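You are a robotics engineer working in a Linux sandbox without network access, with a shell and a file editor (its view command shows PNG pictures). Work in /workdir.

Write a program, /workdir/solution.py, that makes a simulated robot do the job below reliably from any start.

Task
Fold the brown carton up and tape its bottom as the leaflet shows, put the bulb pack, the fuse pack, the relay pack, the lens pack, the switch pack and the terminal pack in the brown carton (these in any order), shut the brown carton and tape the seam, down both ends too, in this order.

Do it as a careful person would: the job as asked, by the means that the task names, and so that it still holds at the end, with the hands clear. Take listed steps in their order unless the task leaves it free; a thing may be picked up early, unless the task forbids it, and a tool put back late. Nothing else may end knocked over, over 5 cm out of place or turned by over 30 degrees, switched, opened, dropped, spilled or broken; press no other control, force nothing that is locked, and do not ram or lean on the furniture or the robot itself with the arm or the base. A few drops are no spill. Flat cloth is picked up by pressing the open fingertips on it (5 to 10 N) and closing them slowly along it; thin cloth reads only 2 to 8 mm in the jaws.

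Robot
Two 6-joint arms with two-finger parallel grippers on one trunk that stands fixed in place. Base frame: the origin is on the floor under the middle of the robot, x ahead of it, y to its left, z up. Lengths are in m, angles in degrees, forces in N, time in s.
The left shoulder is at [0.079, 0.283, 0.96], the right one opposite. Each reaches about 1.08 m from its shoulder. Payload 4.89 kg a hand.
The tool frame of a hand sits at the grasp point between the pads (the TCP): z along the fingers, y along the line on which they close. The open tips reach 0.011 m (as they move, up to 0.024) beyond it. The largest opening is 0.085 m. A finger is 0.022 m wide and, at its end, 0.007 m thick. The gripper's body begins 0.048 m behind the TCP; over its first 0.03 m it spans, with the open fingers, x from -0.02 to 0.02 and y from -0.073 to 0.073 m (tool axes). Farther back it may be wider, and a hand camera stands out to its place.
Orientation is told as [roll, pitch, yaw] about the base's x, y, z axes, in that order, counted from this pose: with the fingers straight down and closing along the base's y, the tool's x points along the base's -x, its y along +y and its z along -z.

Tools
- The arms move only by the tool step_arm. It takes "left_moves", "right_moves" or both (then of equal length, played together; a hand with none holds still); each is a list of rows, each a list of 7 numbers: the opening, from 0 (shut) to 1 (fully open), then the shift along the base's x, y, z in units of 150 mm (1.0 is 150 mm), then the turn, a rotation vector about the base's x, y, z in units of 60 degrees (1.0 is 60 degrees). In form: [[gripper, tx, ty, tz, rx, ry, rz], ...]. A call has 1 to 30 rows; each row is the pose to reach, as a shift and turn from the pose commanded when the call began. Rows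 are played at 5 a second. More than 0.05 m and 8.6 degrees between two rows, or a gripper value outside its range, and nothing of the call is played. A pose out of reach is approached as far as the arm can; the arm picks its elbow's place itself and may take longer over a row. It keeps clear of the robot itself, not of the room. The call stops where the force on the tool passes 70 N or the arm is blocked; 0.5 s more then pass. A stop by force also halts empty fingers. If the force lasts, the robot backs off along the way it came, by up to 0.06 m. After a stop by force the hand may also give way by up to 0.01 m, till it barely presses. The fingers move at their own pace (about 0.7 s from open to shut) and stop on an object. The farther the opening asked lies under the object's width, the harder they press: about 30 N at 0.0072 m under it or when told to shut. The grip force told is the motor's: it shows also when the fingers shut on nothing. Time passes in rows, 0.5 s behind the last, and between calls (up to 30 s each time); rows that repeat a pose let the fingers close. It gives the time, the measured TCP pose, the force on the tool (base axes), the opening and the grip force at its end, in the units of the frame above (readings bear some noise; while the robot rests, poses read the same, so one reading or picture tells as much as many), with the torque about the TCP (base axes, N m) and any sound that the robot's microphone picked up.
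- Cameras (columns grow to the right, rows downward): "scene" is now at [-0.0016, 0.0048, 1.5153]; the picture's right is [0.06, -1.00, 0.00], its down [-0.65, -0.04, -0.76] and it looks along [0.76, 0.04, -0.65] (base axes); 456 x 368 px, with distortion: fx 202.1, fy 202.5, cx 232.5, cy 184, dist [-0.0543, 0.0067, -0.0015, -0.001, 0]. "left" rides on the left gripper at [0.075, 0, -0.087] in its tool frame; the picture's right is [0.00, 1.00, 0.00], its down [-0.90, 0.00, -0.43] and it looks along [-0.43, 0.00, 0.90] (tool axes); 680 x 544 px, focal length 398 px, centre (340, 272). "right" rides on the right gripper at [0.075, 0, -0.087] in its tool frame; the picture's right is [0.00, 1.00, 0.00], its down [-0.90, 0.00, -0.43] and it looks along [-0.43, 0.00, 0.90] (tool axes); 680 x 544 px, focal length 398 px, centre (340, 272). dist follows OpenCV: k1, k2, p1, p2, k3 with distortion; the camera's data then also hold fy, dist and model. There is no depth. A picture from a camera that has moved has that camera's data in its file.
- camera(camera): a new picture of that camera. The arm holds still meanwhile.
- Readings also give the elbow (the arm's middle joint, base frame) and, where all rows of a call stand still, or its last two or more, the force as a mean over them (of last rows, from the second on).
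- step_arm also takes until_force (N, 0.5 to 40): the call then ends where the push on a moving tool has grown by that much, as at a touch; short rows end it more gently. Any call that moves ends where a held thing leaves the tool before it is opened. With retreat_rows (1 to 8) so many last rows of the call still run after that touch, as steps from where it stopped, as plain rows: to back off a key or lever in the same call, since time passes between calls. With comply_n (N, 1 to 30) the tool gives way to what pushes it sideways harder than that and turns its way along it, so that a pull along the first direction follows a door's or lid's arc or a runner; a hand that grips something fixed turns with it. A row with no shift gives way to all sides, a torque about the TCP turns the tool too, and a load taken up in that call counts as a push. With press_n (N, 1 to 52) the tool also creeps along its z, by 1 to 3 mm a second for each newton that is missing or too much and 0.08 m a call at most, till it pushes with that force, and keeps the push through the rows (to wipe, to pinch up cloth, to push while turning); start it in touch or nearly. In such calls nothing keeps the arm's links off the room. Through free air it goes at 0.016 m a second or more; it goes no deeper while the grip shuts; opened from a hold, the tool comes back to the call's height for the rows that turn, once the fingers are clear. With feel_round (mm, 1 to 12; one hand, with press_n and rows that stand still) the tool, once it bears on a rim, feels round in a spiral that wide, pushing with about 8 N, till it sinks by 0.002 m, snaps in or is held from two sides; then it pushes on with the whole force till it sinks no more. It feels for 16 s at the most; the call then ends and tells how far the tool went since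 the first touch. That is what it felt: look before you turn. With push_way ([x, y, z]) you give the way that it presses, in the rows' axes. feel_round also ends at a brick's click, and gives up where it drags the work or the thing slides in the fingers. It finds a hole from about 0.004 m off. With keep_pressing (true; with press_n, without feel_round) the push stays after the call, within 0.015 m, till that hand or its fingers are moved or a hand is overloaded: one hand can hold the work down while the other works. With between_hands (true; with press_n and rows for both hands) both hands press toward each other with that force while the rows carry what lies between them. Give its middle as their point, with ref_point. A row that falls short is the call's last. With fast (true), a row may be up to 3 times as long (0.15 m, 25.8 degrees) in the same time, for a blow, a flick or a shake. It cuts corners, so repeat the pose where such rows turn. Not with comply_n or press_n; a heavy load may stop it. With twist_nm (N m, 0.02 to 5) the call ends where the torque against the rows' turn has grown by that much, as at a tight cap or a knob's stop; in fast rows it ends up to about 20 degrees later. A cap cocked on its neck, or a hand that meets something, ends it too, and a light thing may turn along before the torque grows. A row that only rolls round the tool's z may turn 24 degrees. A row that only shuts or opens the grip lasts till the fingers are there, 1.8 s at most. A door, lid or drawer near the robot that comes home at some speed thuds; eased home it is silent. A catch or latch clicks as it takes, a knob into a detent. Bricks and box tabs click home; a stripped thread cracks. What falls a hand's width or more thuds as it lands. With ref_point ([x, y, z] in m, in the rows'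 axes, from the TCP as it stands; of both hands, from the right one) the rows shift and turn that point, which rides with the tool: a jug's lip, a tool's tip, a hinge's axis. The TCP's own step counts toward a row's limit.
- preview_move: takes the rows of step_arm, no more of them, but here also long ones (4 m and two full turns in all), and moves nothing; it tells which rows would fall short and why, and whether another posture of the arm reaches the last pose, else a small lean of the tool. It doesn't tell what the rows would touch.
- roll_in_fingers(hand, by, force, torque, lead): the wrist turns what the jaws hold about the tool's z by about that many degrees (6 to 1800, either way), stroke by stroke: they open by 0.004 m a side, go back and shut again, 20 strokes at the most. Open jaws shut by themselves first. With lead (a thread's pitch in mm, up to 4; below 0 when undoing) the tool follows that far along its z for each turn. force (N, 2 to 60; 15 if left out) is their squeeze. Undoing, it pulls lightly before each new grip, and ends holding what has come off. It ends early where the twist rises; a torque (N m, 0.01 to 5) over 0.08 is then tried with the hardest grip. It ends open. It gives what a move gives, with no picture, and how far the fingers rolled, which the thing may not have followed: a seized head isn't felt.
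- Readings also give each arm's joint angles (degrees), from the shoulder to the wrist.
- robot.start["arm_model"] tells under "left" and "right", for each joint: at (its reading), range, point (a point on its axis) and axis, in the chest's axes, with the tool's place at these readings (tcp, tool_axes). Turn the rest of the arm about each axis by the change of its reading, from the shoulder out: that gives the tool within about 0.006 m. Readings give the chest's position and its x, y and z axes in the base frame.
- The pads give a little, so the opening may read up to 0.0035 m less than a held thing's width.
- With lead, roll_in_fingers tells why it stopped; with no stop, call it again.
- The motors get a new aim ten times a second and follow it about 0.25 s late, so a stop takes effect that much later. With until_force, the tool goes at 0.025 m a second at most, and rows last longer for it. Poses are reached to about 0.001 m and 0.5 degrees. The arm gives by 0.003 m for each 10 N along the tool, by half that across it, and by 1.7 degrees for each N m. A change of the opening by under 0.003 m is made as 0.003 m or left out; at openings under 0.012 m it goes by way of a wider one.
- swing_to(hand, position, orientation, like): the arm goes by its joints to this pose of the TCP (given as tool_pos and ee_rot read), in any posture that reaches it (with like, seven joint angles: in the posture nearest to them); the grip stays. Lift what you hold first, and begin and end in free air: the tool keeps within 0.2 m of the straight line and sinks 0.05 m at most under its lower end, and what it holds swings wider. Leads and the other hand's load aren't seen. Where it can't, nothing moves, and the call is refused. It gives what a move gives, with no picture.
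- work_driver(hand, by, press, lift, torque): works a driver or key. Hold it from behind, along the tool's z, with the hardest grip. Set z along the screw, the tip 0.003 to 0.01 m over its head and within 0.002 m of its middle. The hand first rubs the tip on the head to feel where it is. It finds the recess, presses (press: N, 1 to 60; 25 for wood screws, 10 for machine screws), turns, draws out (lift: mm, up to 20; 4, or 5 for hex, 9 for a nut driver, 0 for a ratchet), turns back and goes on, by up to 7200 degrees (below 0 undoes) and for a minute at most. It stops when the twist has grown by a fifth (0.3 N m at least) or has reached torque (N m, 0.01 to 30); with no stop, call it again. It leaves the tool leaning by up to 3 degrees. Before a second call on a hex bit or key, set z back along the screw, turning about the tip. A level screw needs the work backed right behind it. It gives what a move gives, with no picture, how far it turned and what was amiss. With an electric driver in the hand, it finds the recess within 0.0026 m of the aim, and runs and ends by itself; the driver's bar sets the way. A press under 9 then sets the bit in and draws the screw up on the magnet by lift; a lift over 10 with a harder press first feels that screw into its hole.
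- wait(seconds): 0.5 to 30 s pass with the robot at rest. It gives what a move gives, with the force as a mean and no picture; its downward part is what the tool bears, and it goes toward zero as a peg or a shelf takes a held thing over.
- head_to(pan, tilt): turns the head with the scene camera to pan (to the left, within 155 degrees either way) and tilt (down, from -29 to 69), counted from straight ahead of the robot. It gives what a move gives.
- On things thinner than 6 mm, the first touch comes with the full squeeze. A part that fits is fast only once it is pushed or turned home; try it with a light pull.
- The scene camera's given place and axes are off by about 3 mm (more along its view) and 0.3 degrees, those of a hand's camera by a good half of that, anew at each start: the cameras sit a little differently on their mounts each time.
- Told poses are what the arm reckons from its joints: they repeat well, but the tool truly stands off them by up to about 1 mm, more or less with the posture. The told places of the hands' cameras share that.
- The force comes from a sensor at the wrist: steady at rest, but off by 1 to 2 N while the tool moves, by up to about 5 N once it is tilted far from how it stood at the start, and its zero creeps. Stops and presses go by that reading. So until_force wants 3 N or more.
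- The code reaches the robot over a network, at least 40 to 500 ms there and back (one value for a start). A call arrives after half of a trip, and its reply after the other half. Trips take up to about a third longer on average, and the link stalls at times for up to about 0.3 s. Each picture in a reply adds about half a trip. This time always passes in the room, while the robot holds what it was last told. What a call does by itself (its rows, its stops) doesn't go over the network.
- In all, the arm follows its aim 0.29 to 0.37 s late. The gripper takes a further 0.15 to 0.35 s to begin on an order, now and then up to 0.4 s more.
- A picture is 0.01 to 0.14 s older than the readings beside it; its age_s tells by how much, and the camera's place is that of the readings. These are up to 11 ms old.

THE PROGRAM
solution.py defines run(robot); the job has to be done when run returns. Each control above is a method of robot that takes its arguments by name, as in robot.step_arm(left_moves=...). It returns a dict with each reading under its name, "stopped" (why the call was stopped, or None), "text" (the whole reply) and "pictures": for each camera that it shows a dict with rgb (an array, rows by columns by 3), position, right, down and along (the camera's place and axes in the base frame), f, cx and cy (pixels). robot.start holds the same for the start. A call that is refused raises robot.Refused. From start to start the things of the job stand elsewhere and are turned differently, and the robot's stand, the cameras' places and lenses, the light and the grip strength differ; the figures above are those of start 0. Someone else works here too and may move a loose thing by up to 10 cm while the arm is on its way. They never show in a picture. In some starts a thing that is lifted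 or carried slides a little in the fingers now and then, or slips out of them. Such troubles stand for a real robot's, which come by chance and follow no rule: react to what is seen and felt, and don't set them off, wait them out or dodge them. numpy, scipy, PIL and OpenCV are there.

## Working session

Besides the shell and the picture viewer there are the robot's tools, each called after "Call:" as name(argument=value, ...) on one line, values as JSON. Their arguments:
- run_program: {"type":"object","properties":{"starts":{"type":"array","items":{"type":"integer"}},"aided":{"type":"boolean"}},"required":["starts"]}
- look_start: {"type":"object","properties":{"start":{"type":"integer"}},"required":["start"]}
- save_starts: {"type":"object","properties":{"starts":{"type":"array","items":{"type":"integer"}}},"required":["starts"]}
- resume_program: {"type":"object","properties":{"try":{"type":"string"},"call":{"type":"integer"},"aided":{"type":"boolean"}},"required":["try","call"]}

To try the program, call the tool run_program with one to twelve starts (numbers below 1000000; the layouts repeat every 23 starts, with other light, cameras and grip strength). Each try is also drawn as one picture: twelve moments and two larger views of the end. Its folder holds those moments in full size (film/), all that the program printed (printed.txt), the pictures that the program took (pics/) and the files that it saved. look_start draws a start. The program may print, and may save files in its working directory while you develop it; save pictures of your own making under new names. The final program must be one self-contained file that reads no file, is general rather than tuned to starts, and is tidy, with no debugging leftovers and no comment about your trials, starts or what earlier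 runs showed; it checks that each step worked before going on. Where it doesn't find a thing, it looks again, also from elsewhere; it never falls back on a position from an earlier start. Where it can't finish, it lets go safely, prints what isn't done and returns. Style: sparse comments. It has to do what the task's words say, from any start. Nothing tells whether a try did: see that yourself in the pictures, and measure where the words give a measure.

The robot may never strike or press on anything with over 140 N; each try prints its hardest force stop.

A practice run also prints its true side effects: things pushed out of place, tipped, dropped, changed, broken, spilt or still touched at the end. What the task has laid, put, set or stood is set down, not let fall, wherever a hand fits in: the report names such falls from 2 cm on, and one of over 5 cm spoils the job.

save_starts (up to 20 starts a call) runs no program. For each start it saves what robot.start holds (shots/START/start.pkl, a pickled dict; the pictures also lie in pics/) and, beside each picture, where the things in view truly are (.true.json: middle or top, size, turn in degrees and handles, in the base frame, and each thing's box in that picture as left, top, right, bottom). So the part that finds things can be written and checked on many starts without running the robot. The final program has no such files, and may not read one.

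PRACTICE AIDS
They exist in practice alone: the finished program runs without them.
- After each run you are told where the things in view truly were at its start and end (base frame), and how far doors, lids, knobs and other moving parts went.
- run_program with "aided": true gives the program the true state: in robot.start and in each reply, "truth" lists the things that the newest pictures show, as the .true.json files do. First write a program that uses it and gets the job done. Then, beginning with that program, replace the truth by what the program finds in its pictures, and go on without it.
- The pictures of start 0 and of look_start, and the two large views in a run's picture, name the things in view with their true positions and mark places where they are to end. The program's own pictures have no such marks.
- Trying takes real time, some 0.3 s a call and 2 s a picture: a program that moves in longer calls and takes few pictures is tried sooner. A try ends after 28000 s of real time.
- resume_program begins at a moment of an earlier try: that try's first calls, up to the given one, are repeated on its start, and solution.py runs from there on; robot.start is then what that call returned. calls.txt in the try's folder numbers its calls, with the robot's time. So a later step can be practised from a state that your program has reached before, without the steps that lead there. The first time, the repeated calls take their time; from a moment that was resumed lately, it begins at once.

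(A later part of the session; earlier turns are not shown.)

```bash
cd /workdir && cat src/e_job.py | sed -n 1,520p
```

```text
# ---------------------------------------------------------------- the job

FLIPS = list(itertools.product((1, -1), repeat=2))
OPENINGS = list(itertools.product((20, 28, 36), (0, 10, 20)))
SQUARINGS = [(lean, bend, left, -right) for bend in (0, 20) for lean in (0, 15) for left, right in FLIPS]
SHORT_FOLDS = [(leans, *flips) for leans in ((20, 20), (10, 10), (0, 0), (20, 0)) for flips in FLIPS]
SIDE_HOLDS = [(50,), (58,), (42,)]
TIPPINGS = list(itertools.product((45, 30, 60, 20), (60, 75, 45, 90), (1, -1)))
SHIFTINGS = list(itertools.product(('right', 'left'), (0, 20, -20), (1, -1)))
SURVEYS = [((0.66, 0.06, 1.22, 5), (0.66, -0.44, 1.22, 5)), ((0.68, 0.25, 1.25, 8), (0.68, -0.62, 1.25, 8)),
           ((0.62, -0.05, 1.15, 18), (0.62, -0.35, 1.15, 18))]
VIEWPOINTS = [(swing, slant) for slant in (36, 44, 52) for swing in (12, 25, 0)]
STEEP_VIEWPOINTS = [(swing, slant) for slant in (8, 18, 27) for swing in (12, 0)] + VIEWPOINTS
END_VIEWPOINTS = [(swing, slant) for swing in (90, 80, 70) for slant in (60, 52)]
SLOTS = [(-1, 1), (-1, -1), (1, 1), (1, -1), (0, 1), (0, -1)]
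STOWING_GRIPS = [(1, lean) for lean in (6, -20, 0, 12, -14, -26)]
RELAY_GRIPS = [(across, lean) for lean in (0, 15, 30, -15, 42) for across in (1, 0)]
GUN_LEAN, GUN_SAG = 35, 6
GUN_GRIPS = list(itertools.product((0, 20, -15, 35), (0, 1)))
RAKINGS = [(yaw, lean) for lean in (0, 20, 35, 50) for yaw in (0, 30, -30, 60)]
OVERSHEAR = 138
HOLDING, ROLLING = 19, 7.5


def footprint(boxes):
    points, _ = edge_points(boxes, 0.02)
    return np.column_stack([points, np.zeros(len(points))])


def walls(carton):
    return carton.boxes()[::2] if carton.stance in ('inverted', 'upright') else carton.boxes()


def gun_balls(hold):
    return placed(GUN_BALLS, hold.roller - hold.R @ ROLLER, hold.R)


def riding(pack, before, after):
    """A pack in the carton, after that has moved."""
    x, y, _ = after.middle + turn(EZ, after.yaw - before.yaw) @ (pack.middle - before.middle)
    return replace(pack, x=x, y=y, yaw=pack.yaw + after.yaw - before.yaw)


def lies_on(upper, lower):
    return upper.floor > lower.floor + 0.02 and over(lower.boxes()[0], upper.middle[:2], 0.015)


def moved(a, b):
    return math.hypot(a.x - b.x, a.y - b.y) + abs(wrap(a.yaw - b.yaw, 180)) * 0.002


class Job(Arms):
    def __init__(self, robot):
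        super().__init__(robot)
        self.white = {}
        self.edge = self.end = self.tray = self.carton = self.gun = self.gun_place = self.hold = None
        self.packs, self.packed, self.barred = {}, {}, []
        self.bearers = ()

    # -------------------------------------------------------- what stands where

    def table(self):
        return Box(vec(self.edge + 0.4, -0.4, TABLE - 0.04), np.eye(3), vec(0.4, 1.0, 0.04))

    def things(self, but=None):
        """What stands on the table, apart from the carton and the thing named."""
        boxes = [Box(vec(self.edge + 0.62, -0.4, TABLE), np.eye(3), vec(0.2, 1.0, 0.2))]
        boxes += self.gun.boxes() if self.gun and not self.hold and but != 'gun' else []
        if self.packs or self.packed:
            return boxes + [self.tray] + [pack.boxes()[0] for name, pack in {**self.packs, **self.packed}.items() if name != but]
        return boxes + [self.tray, self.tray._replace(half=self.tray.half + (-0.02, -0.02, 0.03))]

    def scenery(self):
        return [self.table()] + self.things()

    def on_table(self, beyond=-0.004):
        return (MAP[..., 0] > self.edge - beyond) & (MAP[..., 0] < self.edge + 0.45 + beyond) & (MAP[..., 1] < self.end - 0.004)

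    def travel(self, h, goal):
        boxes = self.scenery() + self.carton.boxes() if self.carton else [Box(vec(1.0, 0, 0.7), np.eye(3), vec(0.5, 1.5, 0.12))]
        self.move(h, *self.route(h, goal, boxes))

    def park(self, h):
        self.travel(h, REST[h]._replace(g=self.aim[h].g))

    def arrive(self, ways):
        """Takes the hands to the first poses of their ways; one that is in the other's way makes room first."""
        goals = {h: way[0] for h, way in ways.items()}
        for h, goal in goals.items():
            there = arm_balls(h, joints(h, goal), goal, self.load[h])
            if apart(there, self.balls(OTHER[h])) < 0.03 and math.dist(self.aim[h].p, goal.p) > 0.03:
                self.park(OTHER[h])
            self.travel(h, goal)

    def views(self, *hands):
        views = self.look(*hands)
        for h, view in zip(hands, views):
            if h not in self.white:
                self.white[h] = table_white(view)
            view.balance(self.white[h])
        return views

    def overview(self, poses):
        self.arrive({h: [Pose(vec(x, y, z), leaning(0, lean), 1)] for h, (x, y, z, lean) in zip(SIDE, poses)})
        return self.views(LEFT, RIGHT)

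    def survey(self):
        views, carton = [], None
        for poses in SURVEYS:
            views += self.overview(poses)
            self.edge, self.end = find_table(views) or (None, None)
            if self.edge:
                self.tray = self.tray or find_tray(views, self.on_table())
                self.gun = self.gun or find_gun(views, self.on_table())
                carton = carton or find_flat_carton(views, self.on_table(), self.edge)
            if self.tray and self.gun and carton:
                self.carton, self.gun_place = carton, self.gun
                return
        raise Failed('the carton, the tray or the tape gun was not found')

    def view_of(self, target, viewpoints, distance):
        """Pictures of a place, from viewpoints that the hands have room to take."""
        boxes = self.scenery() + self.carton.boxes()
        resting = {h: [self.aim[h]] for h in SIDE if h not in viewpoints}

        def rate(ways, least):
            room = margin(ways, boxes, least=least)
            return min(room, margin({**ways, **resting}, [], least=least)) if resting else room

        options = itertools.product(*([(h, [viewing(h, target, *o, distance)]) for o in viewpoints[h]] for h in viewpoints))
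        self.arrive(choose(map(dict, options), rate, 0.025))
        return self.views(*viewpoints)

    def see_carton(self, free=(), viewpoints=dict.fromkeys(SIDE, VIEWPOINTS), others=()):
        """Measures the carton's place and the angles named in free; searches round, also for the other guesses, if it is not there."""
        guess = self.carton
        for distance in (0.42, 0.52):
            views = self.view_of(guess.middle + EZ * 0.02, viewpoints, distance)
            found = max((fit_carton(views, g, self.edge, 0.02, free) for g in (guess, *others)), key=quality_of)
            if found[1] < 0.65:
                found = max(found, *(search_carton(views, g, self.edge, free) for g in (guess, *others)), key=quality_of)
            if found[1] > 0.55:
                self.carton = found[0]
                self.packed = {name: riding(pack, guess, self.carton) for name, pack in self.packed.items()}
                return views
        raise Failed('the carton was not found')

    def stays(self, hands):
        return outline_fit(self.views(*hands), self.carton, self.edge) > 0.3

    def prepare(self, build, options, work=walls, boxes=None):
        """Chooses a plan, hovers at its start and makes sure that the carton is still where the plan has it."""
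        for _ in range(3):
            carton = self.carton
            option = choose(options, lambda o, least: margin(flattened(build(carton, *o)), boxes or self.scenery(),
                                                             work(carton), self.load, least))
            plan = build(carton, *option)
            self.arrive(plan['hover'])
            if self.stays(plan['hover']):
                return plan
            self.see_carton()
            if moved(carton, self.carton) < 0.008:
                self.arrive(plan['hover'])
                return build(self.carton, *option)
        raise Failed('the carton does not stay in place')

    def pinch(self, *hands):
        self.grip(**dict.fromkeys(hands, 0.0))
        self.check_pinch(*hands)

    def check_pinch(self, *hands):
        if not all(0.001 < self.width(h) < 0.009 for h in hands):
            raise Failed('a flap is not in the fingers')

    # -------------------------------------------------------- folding

    def spots(self, carton, yaws, insets, clear):
        """Places for the carton, as far to the left as the other things allow."""
        things = self.things()
        for inset, yaw in itertools.product(insets, yaws):
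            places = (replace(carton, x=self.edge + inset, y=y, yaw=yaw) for y in np.arange(-0.14, -0.5, -0.01))
            yield from itertools.islice((spot for spot in places if gap(footprint(walls(spot)), things) > clear), 1)

    def work_spot(self, stance, clears):
        """Where both arms have room to square, shut and tape the carton."""
        hold = gun_hold(GUN_LEAN + GUN_SAG)

        def rate(spot, least):
            tasks = [(lambda *o: short_flaps_plan(spot, 125, *o), SHORT_FOLDS, None),
                     (lambda *o: taping_plan(spot, hold, *o), SIDE_HOLDS, None)]
            if stance == 'inverted':
                tasks.append((lambda *o: squaring_plan(sheared(spot), spot, OVERSHEAR, *o), SQUARINGS, None))
            room = 1.0
            for build, options, load in tasks:
                room = min(room, best(options, lambda o, low: margin(flattened(build(*o)), [self.table()], (), load, low), need=least)[1])
                if room <= least:
                    break
            return room

        blank = Carton(0, 0, 0, stance)
        return choose((spot for clear in clears for spot in self.spots(blank, (-48, -54, -42), (0.105, 0.09, 0.078), clear)), rate)

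    def draw_carton_near(self):
        """Slides the flat carton to where both hands reach it, if it does not lie there."""
        things = self.things()

        def rate(place, least):
            if gap(footprint(blended(flat, place, 0.5).boxes()), things) < min(0.0, gap(footprint(flat.boxes()), things) - 0.001):
                return -1.0
            return best(OPENINGS, lambda o, low: margin(flattened(opening_plan(place, *o)), things, [self.table()], least=low), 0.008, least)[1]

        for _ in range(2):
            flat = self.carton
            if rate(flat, -1.0) >= 0.004:
                return
            yaws = np.clip(flat.yaw, -100, -75), -90, -80
            goal = choose((spot for clear in (0.025, 0.012, 0.002) for spot in self.spots(flat, yaws, (0.12, 0.14, 0.1), clear)), rate, 0.008)
            plan = self.prepare(lambda carton: dragging_plan(carton, goal), [()])
            self.do(plan['near'])
            self.do(plan['drag'], step=0.005)
            self.do(plan['leave'])
            self.carton = goal
            self.see_carton()

    def stand_carton(self):
        self.draw_carton_near()
        self.spot = self.work_spot('inverted', (0.03, 0.018))
        plan = self.prepare(opening_plan, OPENINGS, work=lambda flat: [self.table()], boxes=self.things())
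        self.do(plan['near'], step=0.02)
        self.do(plan['pin'], step=0.004)
        self.do(plan['scoop'], step=0.003)
        self.do(plan['reach'], step=0.004, angle=3)
        self.pinch(RIGHT)
        self.do(plan['open'], step=0.02)
        self.do(plan['leave'])
        self.check_pinch(RIGHT)
        self.park(LEFT)
        standing = sheared(self.spot)
        plan = standing_plan(self.aim[RIGHT], standing)
        self.bearers = RIGHT,
        self.do(plan['swing'], step=0.02, angle=5)
        self.check_pinch(RIGHT)
        self.do(plan['stand'], step=0.005)
        self.bearers = ()
        self.grip(right=0.3)
        self.do(plan['leave'])
        self.carton = standing
        self.see_carton(('corner',))

    def square_carton(self):
        for _ in range(3):
            plan = self.prepare(lambda carton, *o: squaring_plan(carton, self.spot, OVERSHEAR, *o), SQUARINGS)
            self.do(plan['reach'], step=0.015, guard=12)
            self.pinch(LEFT, RIGHT)
            self.do(plan['shear'], step=0.02)
            self.do(plan['square'], step=0.02)
            self.grip(left=0.6, right=0.6)
            self.do(plan['leave'])
            self.carton = self.spot
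            self.see_carton(('corner',))
            if abs(self.carton.corner - 90) < 6:
                self.carton = replace(self.carton, corner=90)
                return
        raise Failed('the carton does not stay square')

    def fold_short_flaps(self):
        for enough in (57, 50, 45):
            plan = self.prepare(lambda carton, *o: short_flaps_plan(carton, 125, *o), SHORT_FOLDS)
            self.do(plan['fold'], step=0.02, guard=20)
            self.do(plan['leave'])
            self.carton = replace(self.carton, near=62, far=62)
            self.see_carton(('near', 'far'))
            if min(self.carton.near, self.carton.far) > enough:
                return
        raise Failed('the short flaps do not stay down')

    def fold_long_flaps(self):
        """Ends with the left hand holding both flaps shut."""
        plan = self.prepare(long_flaps_plan, [()])
        self.do(plan['reach'], step=0.02)
        self.pinch(LEFT)
        self.do(plan['press'], step=0.02, guard=25)
        self.do(plan['lay'], guard=25)
        self.carton = replace(self.carton, near=78, far=78, left=15)
        self.do(plan['cross'])
        self.do(plan['shut right'], step=0.02, guard=25)
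        self.carton = replace(self.carton, right=52)
        self.do(plan['ease'])
        self.grip(left=0.25)
        self.do(plan['change'])
        self.hold_shut(plan)

    def shut_again(self):
        plan = self.prepare(shutting_plan, [()])
        self.do(plan['reach'], step=0.02, guard=12)
        self.do(plan['shut right'], step=0.02, guard=25)
        self.hold_shut(plan)

    def hold_shut(self, plan):
        self.carton = replace(self.carton, near=90, far=90, left=90, right=90)
        free = self.resting_force(LEFT)
        self.do(plan['shut left'], step=0.015)
        self.do(plan['leave'])
        self.bear(LEFT, lambda x: {LEFT: [straddling(self.carton, 90, -x)]}, -EZ, HOLDING, free, 0.012)
        self.see_carton(viewpoints={RIGHT: VIEWPOINTS})

    # -------------------------------------------------------- taping

    def see_gun(self):
        """Measures the gun anew, looking farther round if need be."""
        places = [self.gun.at(HANDLE)] * 2 + [vec(self.edge + x, y, TABLE) for x, y in ((0.45, -0.5), (0.3, -0.3), (0.12, -0.6))]
        roll = None
        for place, distance in zip(places, (0.36, 0.5, 0.5, 0.45, 0.55)):
            views = self.view_of(roll.at(ROLL) - EY * 0.03 if roll else place, {RIGHT: STEEP_VIEWPOINTS}, distance)
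            gun, quality = fit_gun(views, self.gun, 0.008)
            gun = gun if quality > 0.8 and self.gun is self.gun_place else find_gun(views, self.on_table(0.18))
            if gun:
                break
            roll = find_roll(*views, self.on_table(0.06) & (MAP[..., 1] > -0.8), self.carton.boxes() + self.things()[-2:]) or roll
        if not gun and not roll:
            raise Failed('the tape gun was not found')
        self.gun = gun or roll

    def take_gun(self):
        for _ in range(3):
            self.see_gun()
            if self.gun.side < 1:
                raise Failed('the tape gun does not lie ready')
            grasp = on_handle(self.gun, GUN_LEAN)
            if margin({RIGHT: [backed(grasp, 0.12), grasp]}, [self.table(), self.tray] + self.carton.boxes()) < -0.003:
                raise Failed('there is no room to take the tape gun')
            self.low_way(grasp, gun_hold(GUN_LEAN + GUN_SAG))
            self.travel(RIGHT, backed(grasp, 0.12))
            if fit_gun(self.views(RIGHT), self.gun, 0.003)[1] > 0.6:
                break
        else:
            raise Failed('the tape gun does not stay in place')
        self.move(RIGHT, grasp, step=0.02, guard=12)
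        self.grip_handle()
        self.gun_place, self.hold = self.gun, gun_hold(GUN_LEAN + GUN_SAG)
        self.load[RIGHT] = gun_balls(self.hold)
        self.move(RIGHT, up(grasp, 0.01, 0), step=0.005)
        self.move(RIGHT, up(grasp, 0.05, 0), step=0.015)

    def grip_handle(self):
        self.grip(right=0.0)
        if not 0.015 < self.width(RIGHT) < 0.042:
            raise Failed('the handle of the tape gun is not in the fingers')

    def grip_gun_anew(self):
        """Lets the fingers slide down the handle of a gun that has come to stand on its roller."""
        hand, self.load[RIGHT] = self.aim[RIGHT], None
        ahead = hand.R @ self.hold.R[:, 0]
        slid = (TABLE + ROLLER_RADIUS - (hand.p + hand.R @ self.hold.roller)[2]) / ahead[2]
        self.move(RIGHT, shifted(hand, ahead * slid, 0.31), step=0.008, guard=30)
        self.grip_handle()
        self.load[RIGHT] = gun_balls(self.hold)

    def gun_rest(self):
        """The right hand with the held gun lying in its place."""
        R = turn(EZ, self.gun_place.yaw) @ self.hold.R.T
        return Pose(self.gun_place.at(ROLLER) - R @ self.hold.roller, R, 0)

    def put_gun_down(self):
        rest = self.gun_rest()
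        self.travel(RIGHT, up(rest, 0.036))
        self.move(RIGHT, rest, step=0.004)
        self.gun, self.hold, self.load[RIGHT] = self.gun_place, None, None
        self.grip(right=0.6)
        self.move(RIGHT, backed(rest, 0.11, 0.6))

    def check_loads(self):
        try:
            super().check_loads()
        except Slipped:
            if self.hold:
                hand = self.pose(RIGHT)
                self.gun, self.hold = Gun(*hand.p[:2], bearing(hand.R @ self.hold.R[:, 0])), None
            raise

    def low_way(self, start, hold):
        """The way for the gun from start to the far end of the seam; fails if there is none."""
        def rate(way, least):
            return min(margin({RIGHT: way}, [self.table()], least=least),
                       margin({RIGHT: way}, self.things('gun') + self.carton.boxes(), load={RIGHT: gun_balls(hold)}, least=least))

        return choose((bringing_way(self.carton, hold, start, (self.edge + 0.18, self.carton.y - aside), yaw)
                       for yaw in (-80, -60, -40) for aside in (0.38, 0.42)), rate, 0.008)

    def fetch_gun(self):
        """Brings the gun to the far end of the seam, and measures how it lies in the fingers."""
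        for _ in range(3):
            self.take_gun()
            empty, = self.views(LEFT)
            self.move(RIGHT, *self.low_way(self.aim[RIGHT], self.hold), step=0.03)
            hold = find_roller(*self.views(LEFT), empty, self.pose(RIGHT), self.hold)
            if hold:
                self.hold, self.load[RIGHT] = hold, gun_balls(hold)
                return
            self.put_gun_back()
        raise Failed('the roller of the tape gun is not seen')

    def put_gun_back(self):
        self.move(RIGHT, *self.low_way(self.gun_rest(), self.hold)[::-1], step=0.03)
        self.put_gun_down()

    def restore_gun(self):
        """Brings a fallen gun back to its place, the right way up."""
        for _ in range(8):
            if self.gun is self.gun_place:
                return
            self.park(LEFT)
            self.see_gun()
            gun = self.gun
            goal = Gun(self.edge - 0.014, -0.7, 50, -1) if gun.side < 0 else self.gun_place
            if not gun.side:
                self.rake_gun()
            elif math.dist(gun.at(ROLL), goal.at(ROLL)) + math.dist(gun.middle, goal.middle) > 0.025:
                self.slide_gun(goal)
            elif gun.side < 0:
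                self.handle_gun(righting_plan(gun), replace(gun, side=1))
            else:
                self.gun_place = gun
        raise Failed('the tape gun does not get back to its place')

    def handle_gun(self, plan, goal):
        self.arrive(plan['hover'])
        self.do(plan['reach'], step=0.02, guard=12)
        self.grip_handle()
        self.do(plan['carry'], step=0.015, angle=6, guard=25)
        self.do(plan['leave'], step=0.02)
        self.gun = replace(goal)

    def slide_gun(self, goal):
        """Slides the gun as far toward goal as one grip allows."""
        gun, boxes = self.gun, [self.table(), self.tray] + self.carton.boxes()
        gaps = [gap(footprint(gun_between(gun, goal, t).boxes()), boxes[1:]) for t in np.linspace(0, 1, 16)]
        for share in (1, 0.7, 0.4) if min(gaps) > min(-0.005, gaps[0] - 0.004) else ():
            stop = gun_between(gun, goal, share)
            grip, _ = best(GUN_GRIPS, lambda o, least: margin(flattened(sliding_plan(gun, stop, *o)), boxes, least=least), 0.003)
            if grip:
                return self.handle_gun(sliding_plan(gun, stop, *grip), stop)
        self.rake_gun()

    def rake_gun(self):
        """Draws the gun by its roll to where there is room all round it."""
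        roll, boxes = self.gun.at(ROLL + EZ * 0.029), [self.table(), self.tray] + self.carton.boxes()
        goal = vec(self.edge + 0.12, self.carton.y - 0.37, roll[2])
        plan = raking_plan(roll, goal, *choose(RAKINGS, lambda o, least: margin(flattened(raking_plan(roll, goal, *o)), boxes, least=least)))
        self.arrive(plan['hover'])
        if not self.play(plan['touch'], step=0.01, guard=6):
            self.play({RIGHT: [shifted(up(self.aim[RIGHT], -0.004), (goal - roll) * t) for t in (0, 1)]}, step=0.01)
        self.move(RIGHT, up(self.aim[RIGHT], 0.08))
        self.gun = replace(self.gun, x=self.gun.x + goal[0] - roll[0], y=self.gun.y + goal[1] - roll[1])

    def bear(self, h, stage, way, force, free, extra):
        """Finds the extra press in a stage that makes a hand push along way with about that force."""
        for tolerance in (0.1, 0.1, 0.1, 0.15, 0.2, 0.3, 0.35, 0.35):
            self.do(stage(extra), step=0.003)
            missing = force + (self.resting_force(h) - free) @ way
            if -0.25 * force < missing < tolerance * force:
                return extra
            extra += float(np.clip(missing / 1200, -0.004, 0.004))
        raise Failed('the carton is not felt where it should be')

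    def resting_force(self, h):
        self.wait()
        return self.force(h)

    def start_tape(self, plan):
        """Rolls the tape up the far wall and onto the lid; returns the extra press that the lid needs."""
        hanging, e = self.force(RIGHT), self.carton.e

        def far_wall(extra):
            if self.force(RIGHT)[2] > hanging[2] + 3.5:
                self.grip_gun_anew()
                raise Failed('the tape gun has slid through the fingers')
            return plan(far=extra)

        def rolls():
            return (self.resting_force(RIGHT) - hanging) @ e < 4.5

        self.do(plan()['behind'], step=0.02)
        far = self.bear(RIGHT, lambda x: far_wall(x)['far wall'], -e, ROLLING, self.resting_force(RIGHT), -0.003)
        self.do(far_wall(far)['rise'], step=0.005)
        for lid in np.arange(-0.001, -0.035, -0.003):
            self.do(plan(lid=lid)['lid'], step=0.003)
            if rolls():
                lid = self.bear(RIGHT, lambda x: plan(lid=x)['lid'], -EZ, ROLLING, hanging, lid)
                self.do(plan(lid=lid)['first third'], step=0.005)
                break
        if not rolls():
            raise Failed('the roller does not get onto the lid')
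        return lid

    def tape_seam(self):
        carton = self.carton
        lean, = choose(SIDE_HOLDS, lambda o, least: margin(flattened(taping_plan(carton, self.hold, *o)), [self.table()], least=least))

        def plan(**press):
            return taping_plan(carton, self.hold, lean, **press)

        lid = self.start_tape(plan)
        self.do(plan()['change'])
        self.bear(LEFT, lambda x: plan(beside=x)['beside'], -EZ, HOLDING, self.resting_force(LEFT), 0.004)
        self.do(plan(lid=lid)['seam'], step=0.006)
        self.do(plan(lid=lid)['corner'], step=0.004)
        free = self.resting_force(RIGHT)
        near = self.bear(RIGHT, lambda x: plan(lid=lid, near=x)['near wall'], carton.e, ROLLING, free, -0.001)
        self.do(plan(lid=lid, near=near)['sink'], step=0.004)
        self.do(plan(lid=lid)['part'], step=0.008)
        with contextlib.suppress(Slipped):
            self.do(plan(lid=lid)['back'])
            self.put_gun_back()

    def seal(self):
        self.restore_gun()
        if self.carton.right > 80 and self.taped():
```

```bash
cd /workdir && cat src/e_job.py | sed -n 520,900p; cat src/z_run.py
```

```text
        if self.carton.right > 80 and self.taped():
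            return
        if self.carton.right > 35:
            self.shut_again()
        else:
            if max(self.carton.left, self.carton.right) > 12:
                self.spread_flaps(60)
            self.fold_short_flaps()
            self.fold_long_flaps()
        self.fetch_gun()
        self.tape_seam()
        if not self.taped():
            raise Failed('the tape does not lie along the seam and down both ends')

    def taped(self):
        views = self.see_carton(viewpoints={LEFT: VIEWPOINTS, RIGHT: END_VIEWPOINTS})
        return all(tape_share(views, self.carton, k) > 0.7 for k in (-1, 0, 1))

    # -------------------------------------------------------- turning over

    def tip_carton(self):
        carton = self.carton

        def options(h, goal, least):
            def rate(o, low):
                way = tipping_way(carton, goal, h, *o, 0.003)
                return min(margin({h: sum(way.values(), [])}, self.scenery(), least=low),
                           margin({h: way['hover'] + way['near']}, [], carton.boxes()) + 0.005,
                           margin({h: way['leave']}, [], goal.boxes()) + 0.005)
            return best(TIPPINGS, rate, 0.015, least)

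        goal = choose(self.spots(tipped(carton), (-88, -80, -96), (0.1, 0.085, 0.12), 0.03),
                      lambda spot, least: min(options(h, spot, least)[1] for h in (RIGHT, LEFT)))
        ways = {h: options(h, goal, -0.003)[0] for h in SIDE}

        def build(carton, press=0.002):
            return joined(*(tipping_way(carton, goal, h, *ways[h], press) for h in SIDE))

        plan = self.prepare(build, [()], work=lambda carton: [])
        self.do(plan['near'], step=0.02)
        self.wait()
        free, press = self.force(RIGHT) - self.force(LEFT), -0.001
        for _ in range(8):
            plan = build(self.carton, press)
            self.do(plan['squeeze'], step=0.002)
            self.wait()
            squeeze = (self.force(RIGHT) - self.force(LEFT) - free) @ carton.e / 2
            if squeeze > 9:
                break
            press += 0.0015 if squeeze < 5 else 0.001
        else:
            raise Failed('the hands do not meet the carton')
        self.bearers = LEFT, RIGHT
        self.do(plan['carry'], step=0.015, angle=5)
        self.do(plan['set'], step=0.004)
        self.bearers = ()
        self.do(plan['leave'], step=0.015)
        self.carton = goal
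        self.see_carton(others=[carton])

    def turn_over(self):
        while self.carton.stance != 'upright':
            self.tip_carton()

    def shift_carton(self, goal):
        self.park(LEFT)
        plan = self.prepare(lambda carton, *o: shifting_plan(carton, goal, *o), SHIFTINGS)
        self.do(plan['reach'], step=0.015, guard=12)
        self.pinch(RIGHT)
        self.do(plan['slide'], step=0.015, angle=5)
        self.grip(right=0.4)
        self.do(plan['leave'])
        self.carton = replace(self.carton, x=goal.x, y=goal.y, yaw=goal.yaw)
        self.see_carton()

    def open_wide(self):
        self.spot = self.work_spot('upright', (0.05, 0.035, 0.02))
        if moved(self.carton, self.spot) > 0.015:
            self.shift_carton(self.spot)
        for beyond in (82, 88, 88):
            self.spread_flaps(beyond)
            if max(self.carton.left, self.carton.right) < -26:
                return
        raise Failed('the long flaps do not stay apart')

    def spread_flaps(self, beyond):
        plan = self.prepare(lambda carton, *o: spreading_plan(carton, beyond, *o), [(20, -1), (20, 1), (35, -1), (35, 1)])
        self.do(plan['spread'], step=0.02, guard=20)
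        self.do(plan['leave'])
        self.carton = replace(self.carton, left=46 - beyond, right=46 - beyond)
        self.see_carton(('left', 'right'))

    # -------------------------------------------------------- packing

    def floor_at(self, x, y):
        if over(self.carton.inside, vec(x, y)):
            return TABLE + 1.5 * CARD
        return TABLE + 0.004 * over(self.tray, vec(x, y))

    def note_pack(self, name, pack):
        former = self.packs.pop(name, None) or self.packed.pop(name, pack)
        pack = replace(pack, yaw=former.yaw + wrap(pack.yaw - former.yaw, 180))
        (self.packed if over(self.carton.inside, pack.middle[:2]) else self.packs)[name] = pack

    def seek_packs(self, names, place):
        """Looks for packs round place, and then all over the work area."""
        names = list(names)
        for name in names:
            self.packed.pop(name, None)
        for target, distance, radius in ((place, 0.3, 0.22), (self.carton.middle, 0.36, 0.2), (place, 0.45, 0.4), (self.carton.middle, 0.5, 0.5)):
            h = LEFT if target[1] > self.carton.y + 0.1 else RIGHT
            self.park(OTHER[h])
            view, = self.view_of(target, {h: STEEP_VIEWPOINTS}, distance)
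            region = self.on_table() & (np.linalg.norm(MAP - target[:2], axis=2) < radius)
            for name in list(names):
                known = [pack.boxes()[0] for other, pack in {**self.packs, **self.packed}.items() if other not in names]
                pack = find_pack(view, name, region, self.floor_at, self.carton.boxes() + self.gun.boxes() + known)
                if pack:
                    self.note_pack(name, pack)
                    names.remove(name)
            if not names:
                return
        raise Failed('the %s pack was not found' % names[0])

    def pack_stays(self, name, h):
        """Measures a pack anew from close by; tells whether it is about where it was thought to be."""
        pack = {**self.packs, **self.packed}[name]
        (view,), hidden = self.views(h), self.things(name) + self.carton.boxes()
        if name in self.packed and bears_label(view, name, pack, hidden):
            return True
        found, quality = fit_pack(view, name, pack, (0, 90), hidden)
        if quality > 0.7:
            self.note_pack(name, found)
        return quality > 0.7

    def best_half(self, build, boxes, least):
        """Which way round the hand has more room for a plan, and how much."""
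        return best((0, 1), lambda half, low: margin(flattened(build(half)), boxes, least=low), need=least)

    def best_transfer(self, h, name, pack, berth, grips, least=-0.003):
        """The hand, the grip and the hand's half turns at both ends that suit a transfer best, with their room."""
        boxes = self.things(name) + self.carton.boxes()
        found, top = None, least
        for grip in grips:
            taken, room = self.best_half(lambda half: fetching_plan(h, pack, *grip, half), boxes, top)
            if taken is not None:
                put, left = self.best_half(lambda half: setting_plan(h, berth, *grip, half), boxes, top)
                if put is not None:
                    found, top = (h, grip, taken, put), min(room, left)
            if top > 0.008:
                break
        return found, top

    def berth_for(self, name):
        size, others = self.packs[name].size, [pack.boxes()[0] for pack in self.packed.values()]
        floor = [berth_in(self.carton, size, *slot) for slot in SLOTS]
        tops = [berth_in(self.carton, size, 0, row, box.c[2] + box.half[2]) for row in (1, -1, 0) for box in others
                if box.c[2] < TABLE + 0.04 and over(box, self.carton.at(0, 0.033 * row, 0)[:2], -0.008)]
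        for berth in floor + tops:
            if gap(footprint(berth.pack.boxes()), others) > -0.002 and all(math.dist(berth.pack.middle, p) > 0.015 for p in self.barred):
                yield berth

    def relay_places(self, name):
        """Free places for a pack, those first that both hands reach most easily."""
        things = self.things(name) + self.carton.boxes()
        places = [vec(self.edge + inset, y, TABLE) for inset in np.arange(0.045, 0.3, 0.02) for y in np.arange(self.gun.y, self.end - 0.05, 0.02)]
        for place in sorted(places, key=lambda p: max(math.dist(p, shoulder(LEFT)) - 0.08, math.dist(p, shoulder(RIGHT)))):
            on_tray = over(self.tray, place[:2], -0.045)
            clear = gap(vec([*place[:2], TABLE + 0.02 + 0.03 * on_tray, 0.0]), things) > (0.037 if on_tray else 0.04)
            if clear and not over(self.carton.inside, place[:2]):
                for yaw in range(0, 180, 15):
                    yield Berth(Pack(*place[:2], yaw, self.floor_at(*place[:2]), self.packs[name].size), EX, 0, 0.05)

    def move_for(self, name):
        """A transfer into the carton, or else one to a place from where the right hand can go on."""
        pack, boxes = self.packs[name], self.things(name) + self.carton.boxes()

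        def works(plan, h, place, grip, least=-0.003):
            return self.best_half(lambda half: plan(h, place, *grip, half), boxes, least)[0] is not None

        takes = {h: [grip for grip in RELAY_GRIPS if works(fetching_plan, h, pack, grip, 0.001)] for h in SIDE}
        for berth in self.berth_for(name):
            for h in (RIGHT, LEFT):
                transfer, _ = self.best_transfer(h, name, pack, berth, STOWING_GRIPS)
                if transfer:
                    return berth, transfer
            grips = [grip for grip in STOWING_GRIPS if works(setting_plan, RIGHT, berth, grip)]
            for relay in self.relay_places(name) if grips and any(takes.values()) else ():
                if any(works(fetching_plan, RIGHT, relay.pack, grip, 0.004) for grip in grips):
                    for h in SIDE:
                        transfer, _ = self.best_transfer(h, name, pack, relay, takes[h], 0.001)
                        if transfer:
                            return relay, transfer
        return None

    def next_move(self):
        for name in sorted(self.packs, key=lambda name: math.dist(self.packs[name].middle, shoulder(RIGHT))):
            move = self.move_for(name)
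            if move:
                return name, *move
        raise Failed('no hand can take a pack to the carton')

    def take_pack(self, name, h, *grip):
        """Tells whether the hand has lifted the pack."""
        planned = self.packs[name]
        self.park(OTHER[h])
        self.arrive(fetching_plan(h, planned, *grip)['hover'])
        if not self.pack_stays(name, h):
            self.seek_packs([name], planned.middle)
            self.park(OTHER[h])
        pack = self.packs.get(name)
        if not pack or pack.size != planned.size or moved(planned, pack) > 0.02:
            return False
        plan = fetching_plan(h, pack, *grip)
        self.arrive(plan['hover'])
        if self.play(plan['reach'], step=0.02, guard=10):
            if self.clasp(h, pack.size[grip[0]]):
                self.load[h] = vec([0, 0, 0.02, 0.036])
                self.play(self.gripping(plan['lift']), step=0.015)
                return True
            self.grip(**{h: plan['reach'][h][0].g})
        self.do(plan['hover'])
        return False

    def clasp(self, h, width):
        """Shuts the fingers on a pack no farther than is needed to hold it, since a hard grip crushes it."""
        for under in (0.0013, 0.003, 0.0045):
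            self.grip(**{h: (width + 0.004) / SPAN})
            if self.width(h) > width + 0.006:
                break
            self.grip(**{h: (width - under) / SPAN})
            if self.squeeze(h) > 2.5:
                return True
        return False

    def lower_pack(self, h, plan):
        """Takes the held pack to a berth and lets go of it if it gets down there."""
        self.arrive(self.gripping(plan['hover']))
        self.play(self.gripping(plan['sink']), step=0.02, guard=8)
        short = self.pose(h).p[2] - plan['sink'][h][-1].p[2]
        if short > 0.014:
            self.do(self.gripping(plan['hover']), step=0.02)
            return False
        self.load[h] = None
        self.grip(**{h: plan['release'][h][0].g})
        self.do(plan['leave'], step=0.02)
        return True

    def move_pack(self):
        name, berth, (h, grip, taken, put) = self.next_move()
        if not self.take_pack(name, h, *grip, taken):
            return
        pack = self.packs.pop(name)
        for place in (nudged(berth, by) for by in (0, 0.007, -0.007)):
            if self.lower_pack(h, setting_plan(h, place, *grip, put)):
                self.note_pack(name, place.pack)
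                if not self.pack_stays(name, h):
                    self.seek_packs([name], place.pack.middle)
                return
        self.barred.append(berth.pack.middle)
        if not self.lower_pack(h, setting_plan(h, Berth(pack, EX, 0, 0.05), *grip, taken)):
            raise Failed('there is no place for the %s pack' % name)
        self.note_pack(name, pack)
        self.take_stock()

    def take_stock(self):
        """Measures the carton anew and makes sure of the packs that are thought to be in it."""
        self.see_carton()
        self.park(LEFT)
        view, = self.view_of(self.carton.middle, {RIGHT: STEEP_VIEWPOINTS}, 0.3)
        there = [name for name, pack in self.packed.items() if bears_label(view, name, pack, self.carton.boxes())]
        there += [name for name, pack in self.packed.items() if any(lies_on(self.packed[upper], pack) for upper in there)]
        missing = [name for name in PACK_TINTS if name not in self.packs and name not in there]
        if missing:
            self.seek_packs(missing, self.tray.c)

    def pack_up(self):
        self.seek_packs([name for name in PACK_TINTS if name not in self.packed], self.tray.c)
        for _ in range(24):
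            if not self.packs:
                self.take_stock()
            if not self.packs:
                return
            self.move_pack()
        raise Failed('the packs do not get into the carton')

    # -------------------------------------------------------- the whole job

    def let_go(self):
        """Sets down what is held and takes the hands up."""
        if self.hold:
            self.lift_gun()
            self.lift_hand(LEFT)
            self.put_gun_down()
        bearers = self.bearers or [h for h in SIDE if self.load[h] is not None]
        if bearers:
            depth = min(self.aim[h].p[2] for h in bearers) - TABLE - 0.03
            self.play({h: [up(self.aim[h], -depth)] for h in bearers}, step=0.01, guard=6)
        self.bearers, self.load = (), dict.fromkeys(SIDE)
        self.grip(**{h: min(1.0, self.width(h) / SPAN + 0.15) for h in SIDE})
        for h in SIDE:
            self.lift_hand(h)

    def lift_gun(self):
        """Takes the roller off the carton and high enough over it for any tape to part."""
        hand = self.aim[RIGHT]
        x, y, z = hand.p + hand.R @ self.hold.roller - self.carton.on_lid(0, 0, 0)
        clear = shifted(hand, unit(vec(x, y, 0.04)) * 0.025)
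        self.play({RIGHT: [clear, up(clear, max(0.0, 0.1 - z))]}, step=0.015)

    def lift_hand(self, h):
        if self.aim[h].p[2] < TABLE + 0.26:
            pose = backed(self.aim[h], 0.06)
            self.play({h: [pose, up(pose, max(0.0, TABLE + 0.26 - pose.p[2]))]}, step=0.02, guard=25)

    def look_again(self):
        """Finds out how the carton has been left."""
        carton = self.carton
        if carton and carton.stance in ('flat', 'side'):
            self.see_carton(others=[tipped(carton)] if carton.stance == 'side' else [])
        elif carton and carton.right > 35:
            self.carton = replace(carton, left=52, right=52)
            self.see_carton(others=[replace(carton, left=90, right=90)])
        elif carton:
            self.see_carton(('corner', *FLAPS), others=[replace(carton, near=65, far=65, left=left) for left in (carton.left, 0)])

    def fold_up(self):
        if not self.carton:
            self.survey()
        if self.carton.stance == 'flat':
            self.stand_carton()
        self.square_carton()

    def withdraw(self):
        self.park(RIGHT)
        self.park(LEFT)

    def work(self):
        """Takes the steps in turn, each up to four times; returns those that are not done and the reason."""
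        steps = [('fold the carton up', self.fold_up), ('tape its bottom', self.seal), ('put the tape gun aside', self.restore_gun),
                 ('turn the carton over', self.turn_over), ('open it wide', self.open_wide), ('put the packs in', self.pack_up),
                 ('shut it and tape the seam', self.seal), ('put the tape gun back', self.restore_gun), ('take the hands away', self.withdraw)]
        failures = []
        while steps and len(failures) < 4:
            try:
                if failures:
                    self.let_go()
                    self.look_again()
                steps[0][1]()
                steps, failures = steps[1:], []
            except (Failed, self.robot.Refused) as failure:
                failures.append(str(failure))
        return [name for name, _ in steps], failures


def sheared(spot):
    """How the carton stands, a little short of its spot, before it is squared."""
    return replace(spot, x=spot.x - 0.015 * spot.e[0], y=spot.y - 0.015 * spot.e[1], corner=30)


def run(robot):
    job = Job(robot)
    undone, reasons = job.work()
    if undone:
        for ending in (job.let_go, job.withdraw):
            with contextlib.suppress(Failed, robot.Refused):
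                ending()
        print('Not done: %s (%s).' % (', '.join(undone), reasons[0]))
```

```bash
cd /workdir && sed -i '2s/\.split("if __name__")\[0\]/.rsplit("if __name__",1)[0]/' dev/fuzz.py && head -3 dev/fuzz.py && (OMP_NUM_THREADS=1 timeout 560 python3 dev/fuzz.py 100 all 9 > /tmp/f1.txt 2>&1 & OMP_NUM_THREADS=1 timeout 560 python3 dev/fuzz.py 200 all 9 upright,pack_up > /tmp/f2.txt 2>&1; wait; wc -l /tmp/f1.txt /tmp/f2.txt; grep -v ' ok cpu [0-9]* *$' /tmp/f1.txt | cut -c1-260 | head -30; echo; grep -v ' ok cpu [0-9]* *$' /tmp/f2.txt | cut -c1-260 | head -30)
```

```text
import sys; ARGS=sys.argv[1:]; sys.argv=sys.argv[:1]
exec(open('/workdir/dev/dry.py').read().rsplit("if __name__",1)[0])
import re
  83 /tmp/f1.txt
 135 /tmp/f2.txt
 218 total
100 2 FAIL Failed('no hand can take a pack to the carton') ['pack_up:803', 'move_pack:769', 'next_move:720'] sR~sLsRtRrRlRbLbRfLfR! cpu 7
100 9 FAIL Failed('no hand can take a pack to the carton') ['pack_up:803', 'move_pack:769', 'next_move:720'] fRlLlRbL~bRtL!rLsLsR cpu 7
100 14 FAIL Failed('no hand can take a pack to the carton') ['pack_up:803', 'move_pack:769', 'next_move:720'] fRlLlRbRtR!rR~rRsLsR cpu 8
100 21 FAIL Failed('no hand can take a pack to the carton') ['pack_up:803', 'move_pack:769', 'next_move:720'] tRlR~lRsRrRfLfR!bLbR cpu 9
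101 6 FAIL Failed('there is no room for the arms') ['pack_up:803', 'move_pack:774', 'lower_pack:757', 'arrive:95', 'travel:83', 'route:185'] sR~tRsLsR!sR cpu 7
101 20 FAIL Failed('FAKE reach right [0.7471 0.0217 0.8954] [ 22.9264  43.5106  70 ['pack_up:803', 'move_pack:770', 'take_pack:726', 'arrive:95', 'travel:83', 'move:149'] rR cpu 2
102 16 FAIL Failed('no hand can take a pack to the carton') ['pack_up:803', 'move_pack:769', 'next_move:720'] sR~sLsR!tRrRlRbLbRfLfR cpu 6
102 20 FAIL Failed('FAKE reach right [0.764  0.0309 0.9049] [ 23.4186  52.9777  47 ['pack_up:803', 'move_pack:770', 'arrive:95', 'travel:83', 'move:149', 'do:145'] rR cpu 2
103 0 FAIL Failed('there is no room for the arms') ['seal:530', 'tape_seam:500', 'choose:58']  cpu 1
103 9 FAIL Failed('there is no room for the arms') ['seal:530', 'tape_seam:500', 'choose:58']  cpu 1

200 0 FAIL Failed('there is no room for the arms') ['pack_up:803', 'move_pack:774', 'lower_pack:757', 'arrive:95', 'travel:83', 'route:185'] fRlR~lRbRtLtR!tR cpu 3
200 19 FAIL Failed('no hand can take a pack to the carton') ['pack_up:803', 'move_pack:769', 'next_move:720'] fR!lR~lRbRrRtRsR cpu 4
201 2 FAIL Failed('there is no room for the arms') ['pack_up:803', 'move_pack:774', 'lower_pack:757', 'arrive:95', 'travel:83', 'route:185'] sR~sRtRrRlRbLbR!bR cpu 4
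202 8 FAIL Failed('there is no room for the arms') ['pack_up:803', 'move_pack:774', 'lower_pack:757', 'arrive:95', 'travel:83', 'route:185'] bRrRfR~fR!sRlRtRfLfR cpu 4
203 10 FAIL Failed('there is no room for the arms') ['pack_up:803', 'move_pack:770', 'view_of:133', 'arrive:95', 'travel:83', 'route:185'] tRsRlRrRfR! cpu 3
203 16 FAIL Failed('no hand can take a pack to the carton') ['pack_up:803', 'move_pack:769', 'next_move:720'] sRtRrR!lR~lRbLbRfLfR cpu 4
203 17 FAIL Failed('no hand can take a pack to the carton') ['pack_up:803', 'move_pack:769', 'next_move:720'] bRfR!rRlL~lRsLsRtLtR cpu 6
204 3 FAIL Failed('there is no room for the arms') ['pack_up:803', 'move_pack:774', 'lower_pack:757', 'arrive:95', 'travel:83', 'route:185'] fR!fR cpu 1
204 9 FAIL Failed('no hand can take a pack to the carton') ['pack_up:803', 'move_pack:769', 'next_move:720'] fR~fRlLlRbLtL!rLsLsR cpu 4
```

```bash
cd /workdir && cat src/c_arms.py
```

```text
# ---------------------------------------------------------------- moving

def between(a, b, step, angle):
    """Poses from a (left out) to b in even steps, with b's opening."""
    swing = Rotation.from_matrix(b.R @ a.R.T).as_rotvec()
    count = max(1, math.ceil(max(math.dist(a.p, b.p) / step, math.degrees(np.linalg.norm(swing)) / angle) - 1e-6))
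    return [Pose(a.p + (b.p - a.p) * i / count, Rotation.from_rotvec(swing * i / count).as_matrix() @ a.R, b.g)
            for i in range(1, count + 1)]


def arm_balls(h, q, pose, load=None, fingers=True):
    parts = [link_balls(h, q), hand_balls(pose, fingers)]
    return np.vstack(parts if load is None else parts + [placed(load, pose.p, pose.R)])


def margin(ways, boxes, work=(), load=None, least=-1.0):
    """The least room that the arms have along their ways; only the fingers may meet the work.

    Gives up as soon as it is below least."""
    room, before = 1.0, {}
    for i in range(max(map(len, ways.values()))):
        arms = []
        for h, way in ways.items():
            pose = way[min(i, len(way) - 1)]
            q = joints(h, pose)
            if q is None or np.abs(q - before.get(h, q)).max() > 170:
                return -1.0
            before[h] = q
            room = min(room, freedom(q))
            if room < least:
                return room
            arms.append(arm_balls(h, q, pose, (load or {}).get(h)))
            room = min(room, gap(arms[-1], boxes), gap(arm_balls(h, q, pose, fingers=False), work))
        if len(arms) == 2:
            room = min(room, apart(*arms) - 0.01)
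        if room < least:
            break
    return room


def best(options, rate, enough=0.012, need=-0.003):
    """The first option that is rated enough, or else the best one, with its rating."""
    found, top = None, need
    for option in options:
        room = rate(option, top)
        if room > top:
            found, top = option, room
            if room >= enough:
                break
    return found, top


def choose(options, rate, enough=0.012, need=-0.003):
    found, _ = best(options, rate, enough, need)
    if found is None:
        raise Failed('there is no room for the arms')
    return found


def raised(q, by):
    return q - vec(0, by, 0, by, 0, 0)


def joint_way(h, stops, g, step=0.04):
    """The joint angles and poses along straight joint moves."""
    way = []
    for a, b in zip(stops, stops[1:]):
        d = np.abs(b - a)
        length = d[0] + d[1] + 0.7 * d[2] + 0.3 * (d[3] + d[4])
        swing = d[0] + abs((b - a) @ vec(0, 1, 1, -1, 0, 0)) + d[4] + d[5]
        count = max(1, math.ceil(max(math.radians(length) * 0.75 / step, swing / 10)))
        way += [a + (b - a) * i / count for i in range(1, count + 1)]
    return [(q, tool_pose(h, q, g)) for q in way]


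class Arms:
    """The robot, with the poses last asked of its hands and the balls round what they carry."""

    def __init__(self, robot):
        self.robot, self.reading = robot, robot.start
        self.aim = {h: self.pose(h) for h in SIDE}
        self.load = dict.fromkeys(SIDE)

    def pose(self, h):
        R = Rotation.from_euler('xyz', self.reading[h + '_ee_rot'], degrees=True).as_matrix() @ DOWN
        return Pose(vec(*self.reading[h + '_tool_pos']), R, min(1.0, max(0.0, self.width(h) / SPAN)))

    def width(self, h):
        return self.reading[h + '_gripper_width']

    def squeeze(self, h):
        return self.reading[h + '_gripper_force']

    def force(self, h):
        return vec(*self.reading[h + '_force'])

    def angles(self, h):
        return np.delete(vec(*self.reading[h + '_joint angles']), 2)

    def balls(self, h, loaded=True):
        return arm_balls(h, self.angles(h), self.pose(h), self.load[h] if loaded else None)

    def wait(self, seconds=0.5):
        self.reading = self.robot.wait(seconds=seconds)

    def play(self, ways, step=0.04, angle=8, guard=None):
        """Plays the hands' ways together, pose by pose; tells whether they got to the end."""
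        rows = {h: [] for h in ways}
        for i in range(max(map(len, ways.values()))):
            pairs = {h: (rows[h][-1] if rows[h] else self.aim[h], way[min(i, len(way) - 1)]) for h, way in ways.items()}
            count = max(len(between(a, b, step, angle)) for a, b in pairs.values())
            for h, (a, b) in pairs.items():
                swing = np.linalg.norm(rotvec(b.R @ a.R.T))
                part = between(a, b, math.dist(a.p, b.p) / count + 1e-9, swing / count + 1e-9)
                rows[h] += part + [b] * (count - len(part))
        done, total = 0, len(next(iter(rows.values())))
        while done < total:
            moves = {h + '_moves': [[float(v) for v in (r.g, *(r.p - self.aim[h].p) / 0.15, *rotvec(r.R @ self.aim[h].R.T) / 60)]
                                    for r in way[done:done + 30]] for h, way in rows.items()}
            self.reading = self.robot.step_arm(**moves, **({'until_force': guard} if guard else {}))
            why = self.reading['stopped']
            short = [h for h in ways if re.search(h + ' hand (out of reach|would meet)', self.reading['text'])]
            self.aim.update({h: way[done:done + 30][-1] for h, way in rows.items()})
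            for h in SIDE if why else short:
                self.aim[h] = self.pose(h)._replace(g=self.aim[h].g)
            self.check_loads()
            row = re.search(r'row (\d+)', why or '')
            if row and 'left the tool' in why:
                done += max(1, int(row.group(1)) - 1)
            elif why or short:
                return False
            else:
                done += 30
        return True

    def check_loads(self):
        for h in SIDE:
            if self.load[h] is not None and (self.squeeze(h) < 0.8 or self.width(h) < 0.015):
                self.load[h] = None
                raise Slipped('a thing has slipped out of the %s hand' % h)

    def do(self, ways, **how):
        if not self.play(ways, **how):
            raise Failed(self.reading['stopped'] or 'a hand fell short')

    def move(self, h, *way, **how):
        self.do({h: way}, **how)

    def grip(self, **openings):
        self.play({h: [self.aim[h]._replace(g=g)] * 3 for h, g in openings.items()})

    def gripping(self, ways):
        """The ways with the grips kept as they are."""
        return {h: [pose._replace(g=self.aim[h].g) for pose in way] for h, way in ways.items()}

    def route(self, h, goal, boxes):
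        """A way through free air to goal, arching as little as will do."""
        first, last, other = joints(h, self.aim[h]), joints(h, goal), self.balls(OTHER[h])
        if last is None:
            raise Failed('a place is out of reach')
        first = self.angles(h) if first is None else first
        g = max(goal.g, self.aim[h].g)

        def room(q, pose):
            balls = arm_balls(h, q, pose, self.load[h])
            return min(gap(balls, boxes), apart(balls, other) - 0.01)

        def rate(way, least):
            found = 1.0
            for q, pose in way:
                # close to its ends, a way need not have more room than they have
                slack = max(0.0, *(0.03 - r - 0.25 * math.dist(pose.p, p) for p, r in ends))
                found = min(found, room(q, pose) + slack, 1.0 if (q > LIMITS[:, 0]).all() else -1.0)
                if found < least:
                    break
            return found

        ends = [(pose.p, room(q, pose._replace(g=g))) for q, pose in ((first, self.aim[h]), (last, goal))]
        rest = joints(h, REST[h])
        arches = sorted(itertools.product((0, 5, 10, 17, 26), repeat=2), key=sum)
        stops = ([first] + [raised(first, a)] * (a > 0) + via + [raised(last, b)] * (b > 0) + [last]
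                 for via in ([], [raised((first + last) / 2, 20)], [rest]) for a, b in arches)
        way = choose((joint_way(h, s, goal.g) for s in stops), rate, 0.027)
        return [pose for _, pose in way[:-1]] + [goal]

    def look(self, *hands):
        self.wait()
        balls = np.vstack([self.balls(h, loaded=False) for h in SIDE])
        return [View(self.robot.camera(camera=h)['pictures'][h], balls) for h in hands]


REST = {LEFT: Pose(vec(0.58, 0.3, 1.15), DOWN, 1.0), RIGHT: Pose(vec(0.58, -0.55, 1.15), DOWN, 1.0)}
```

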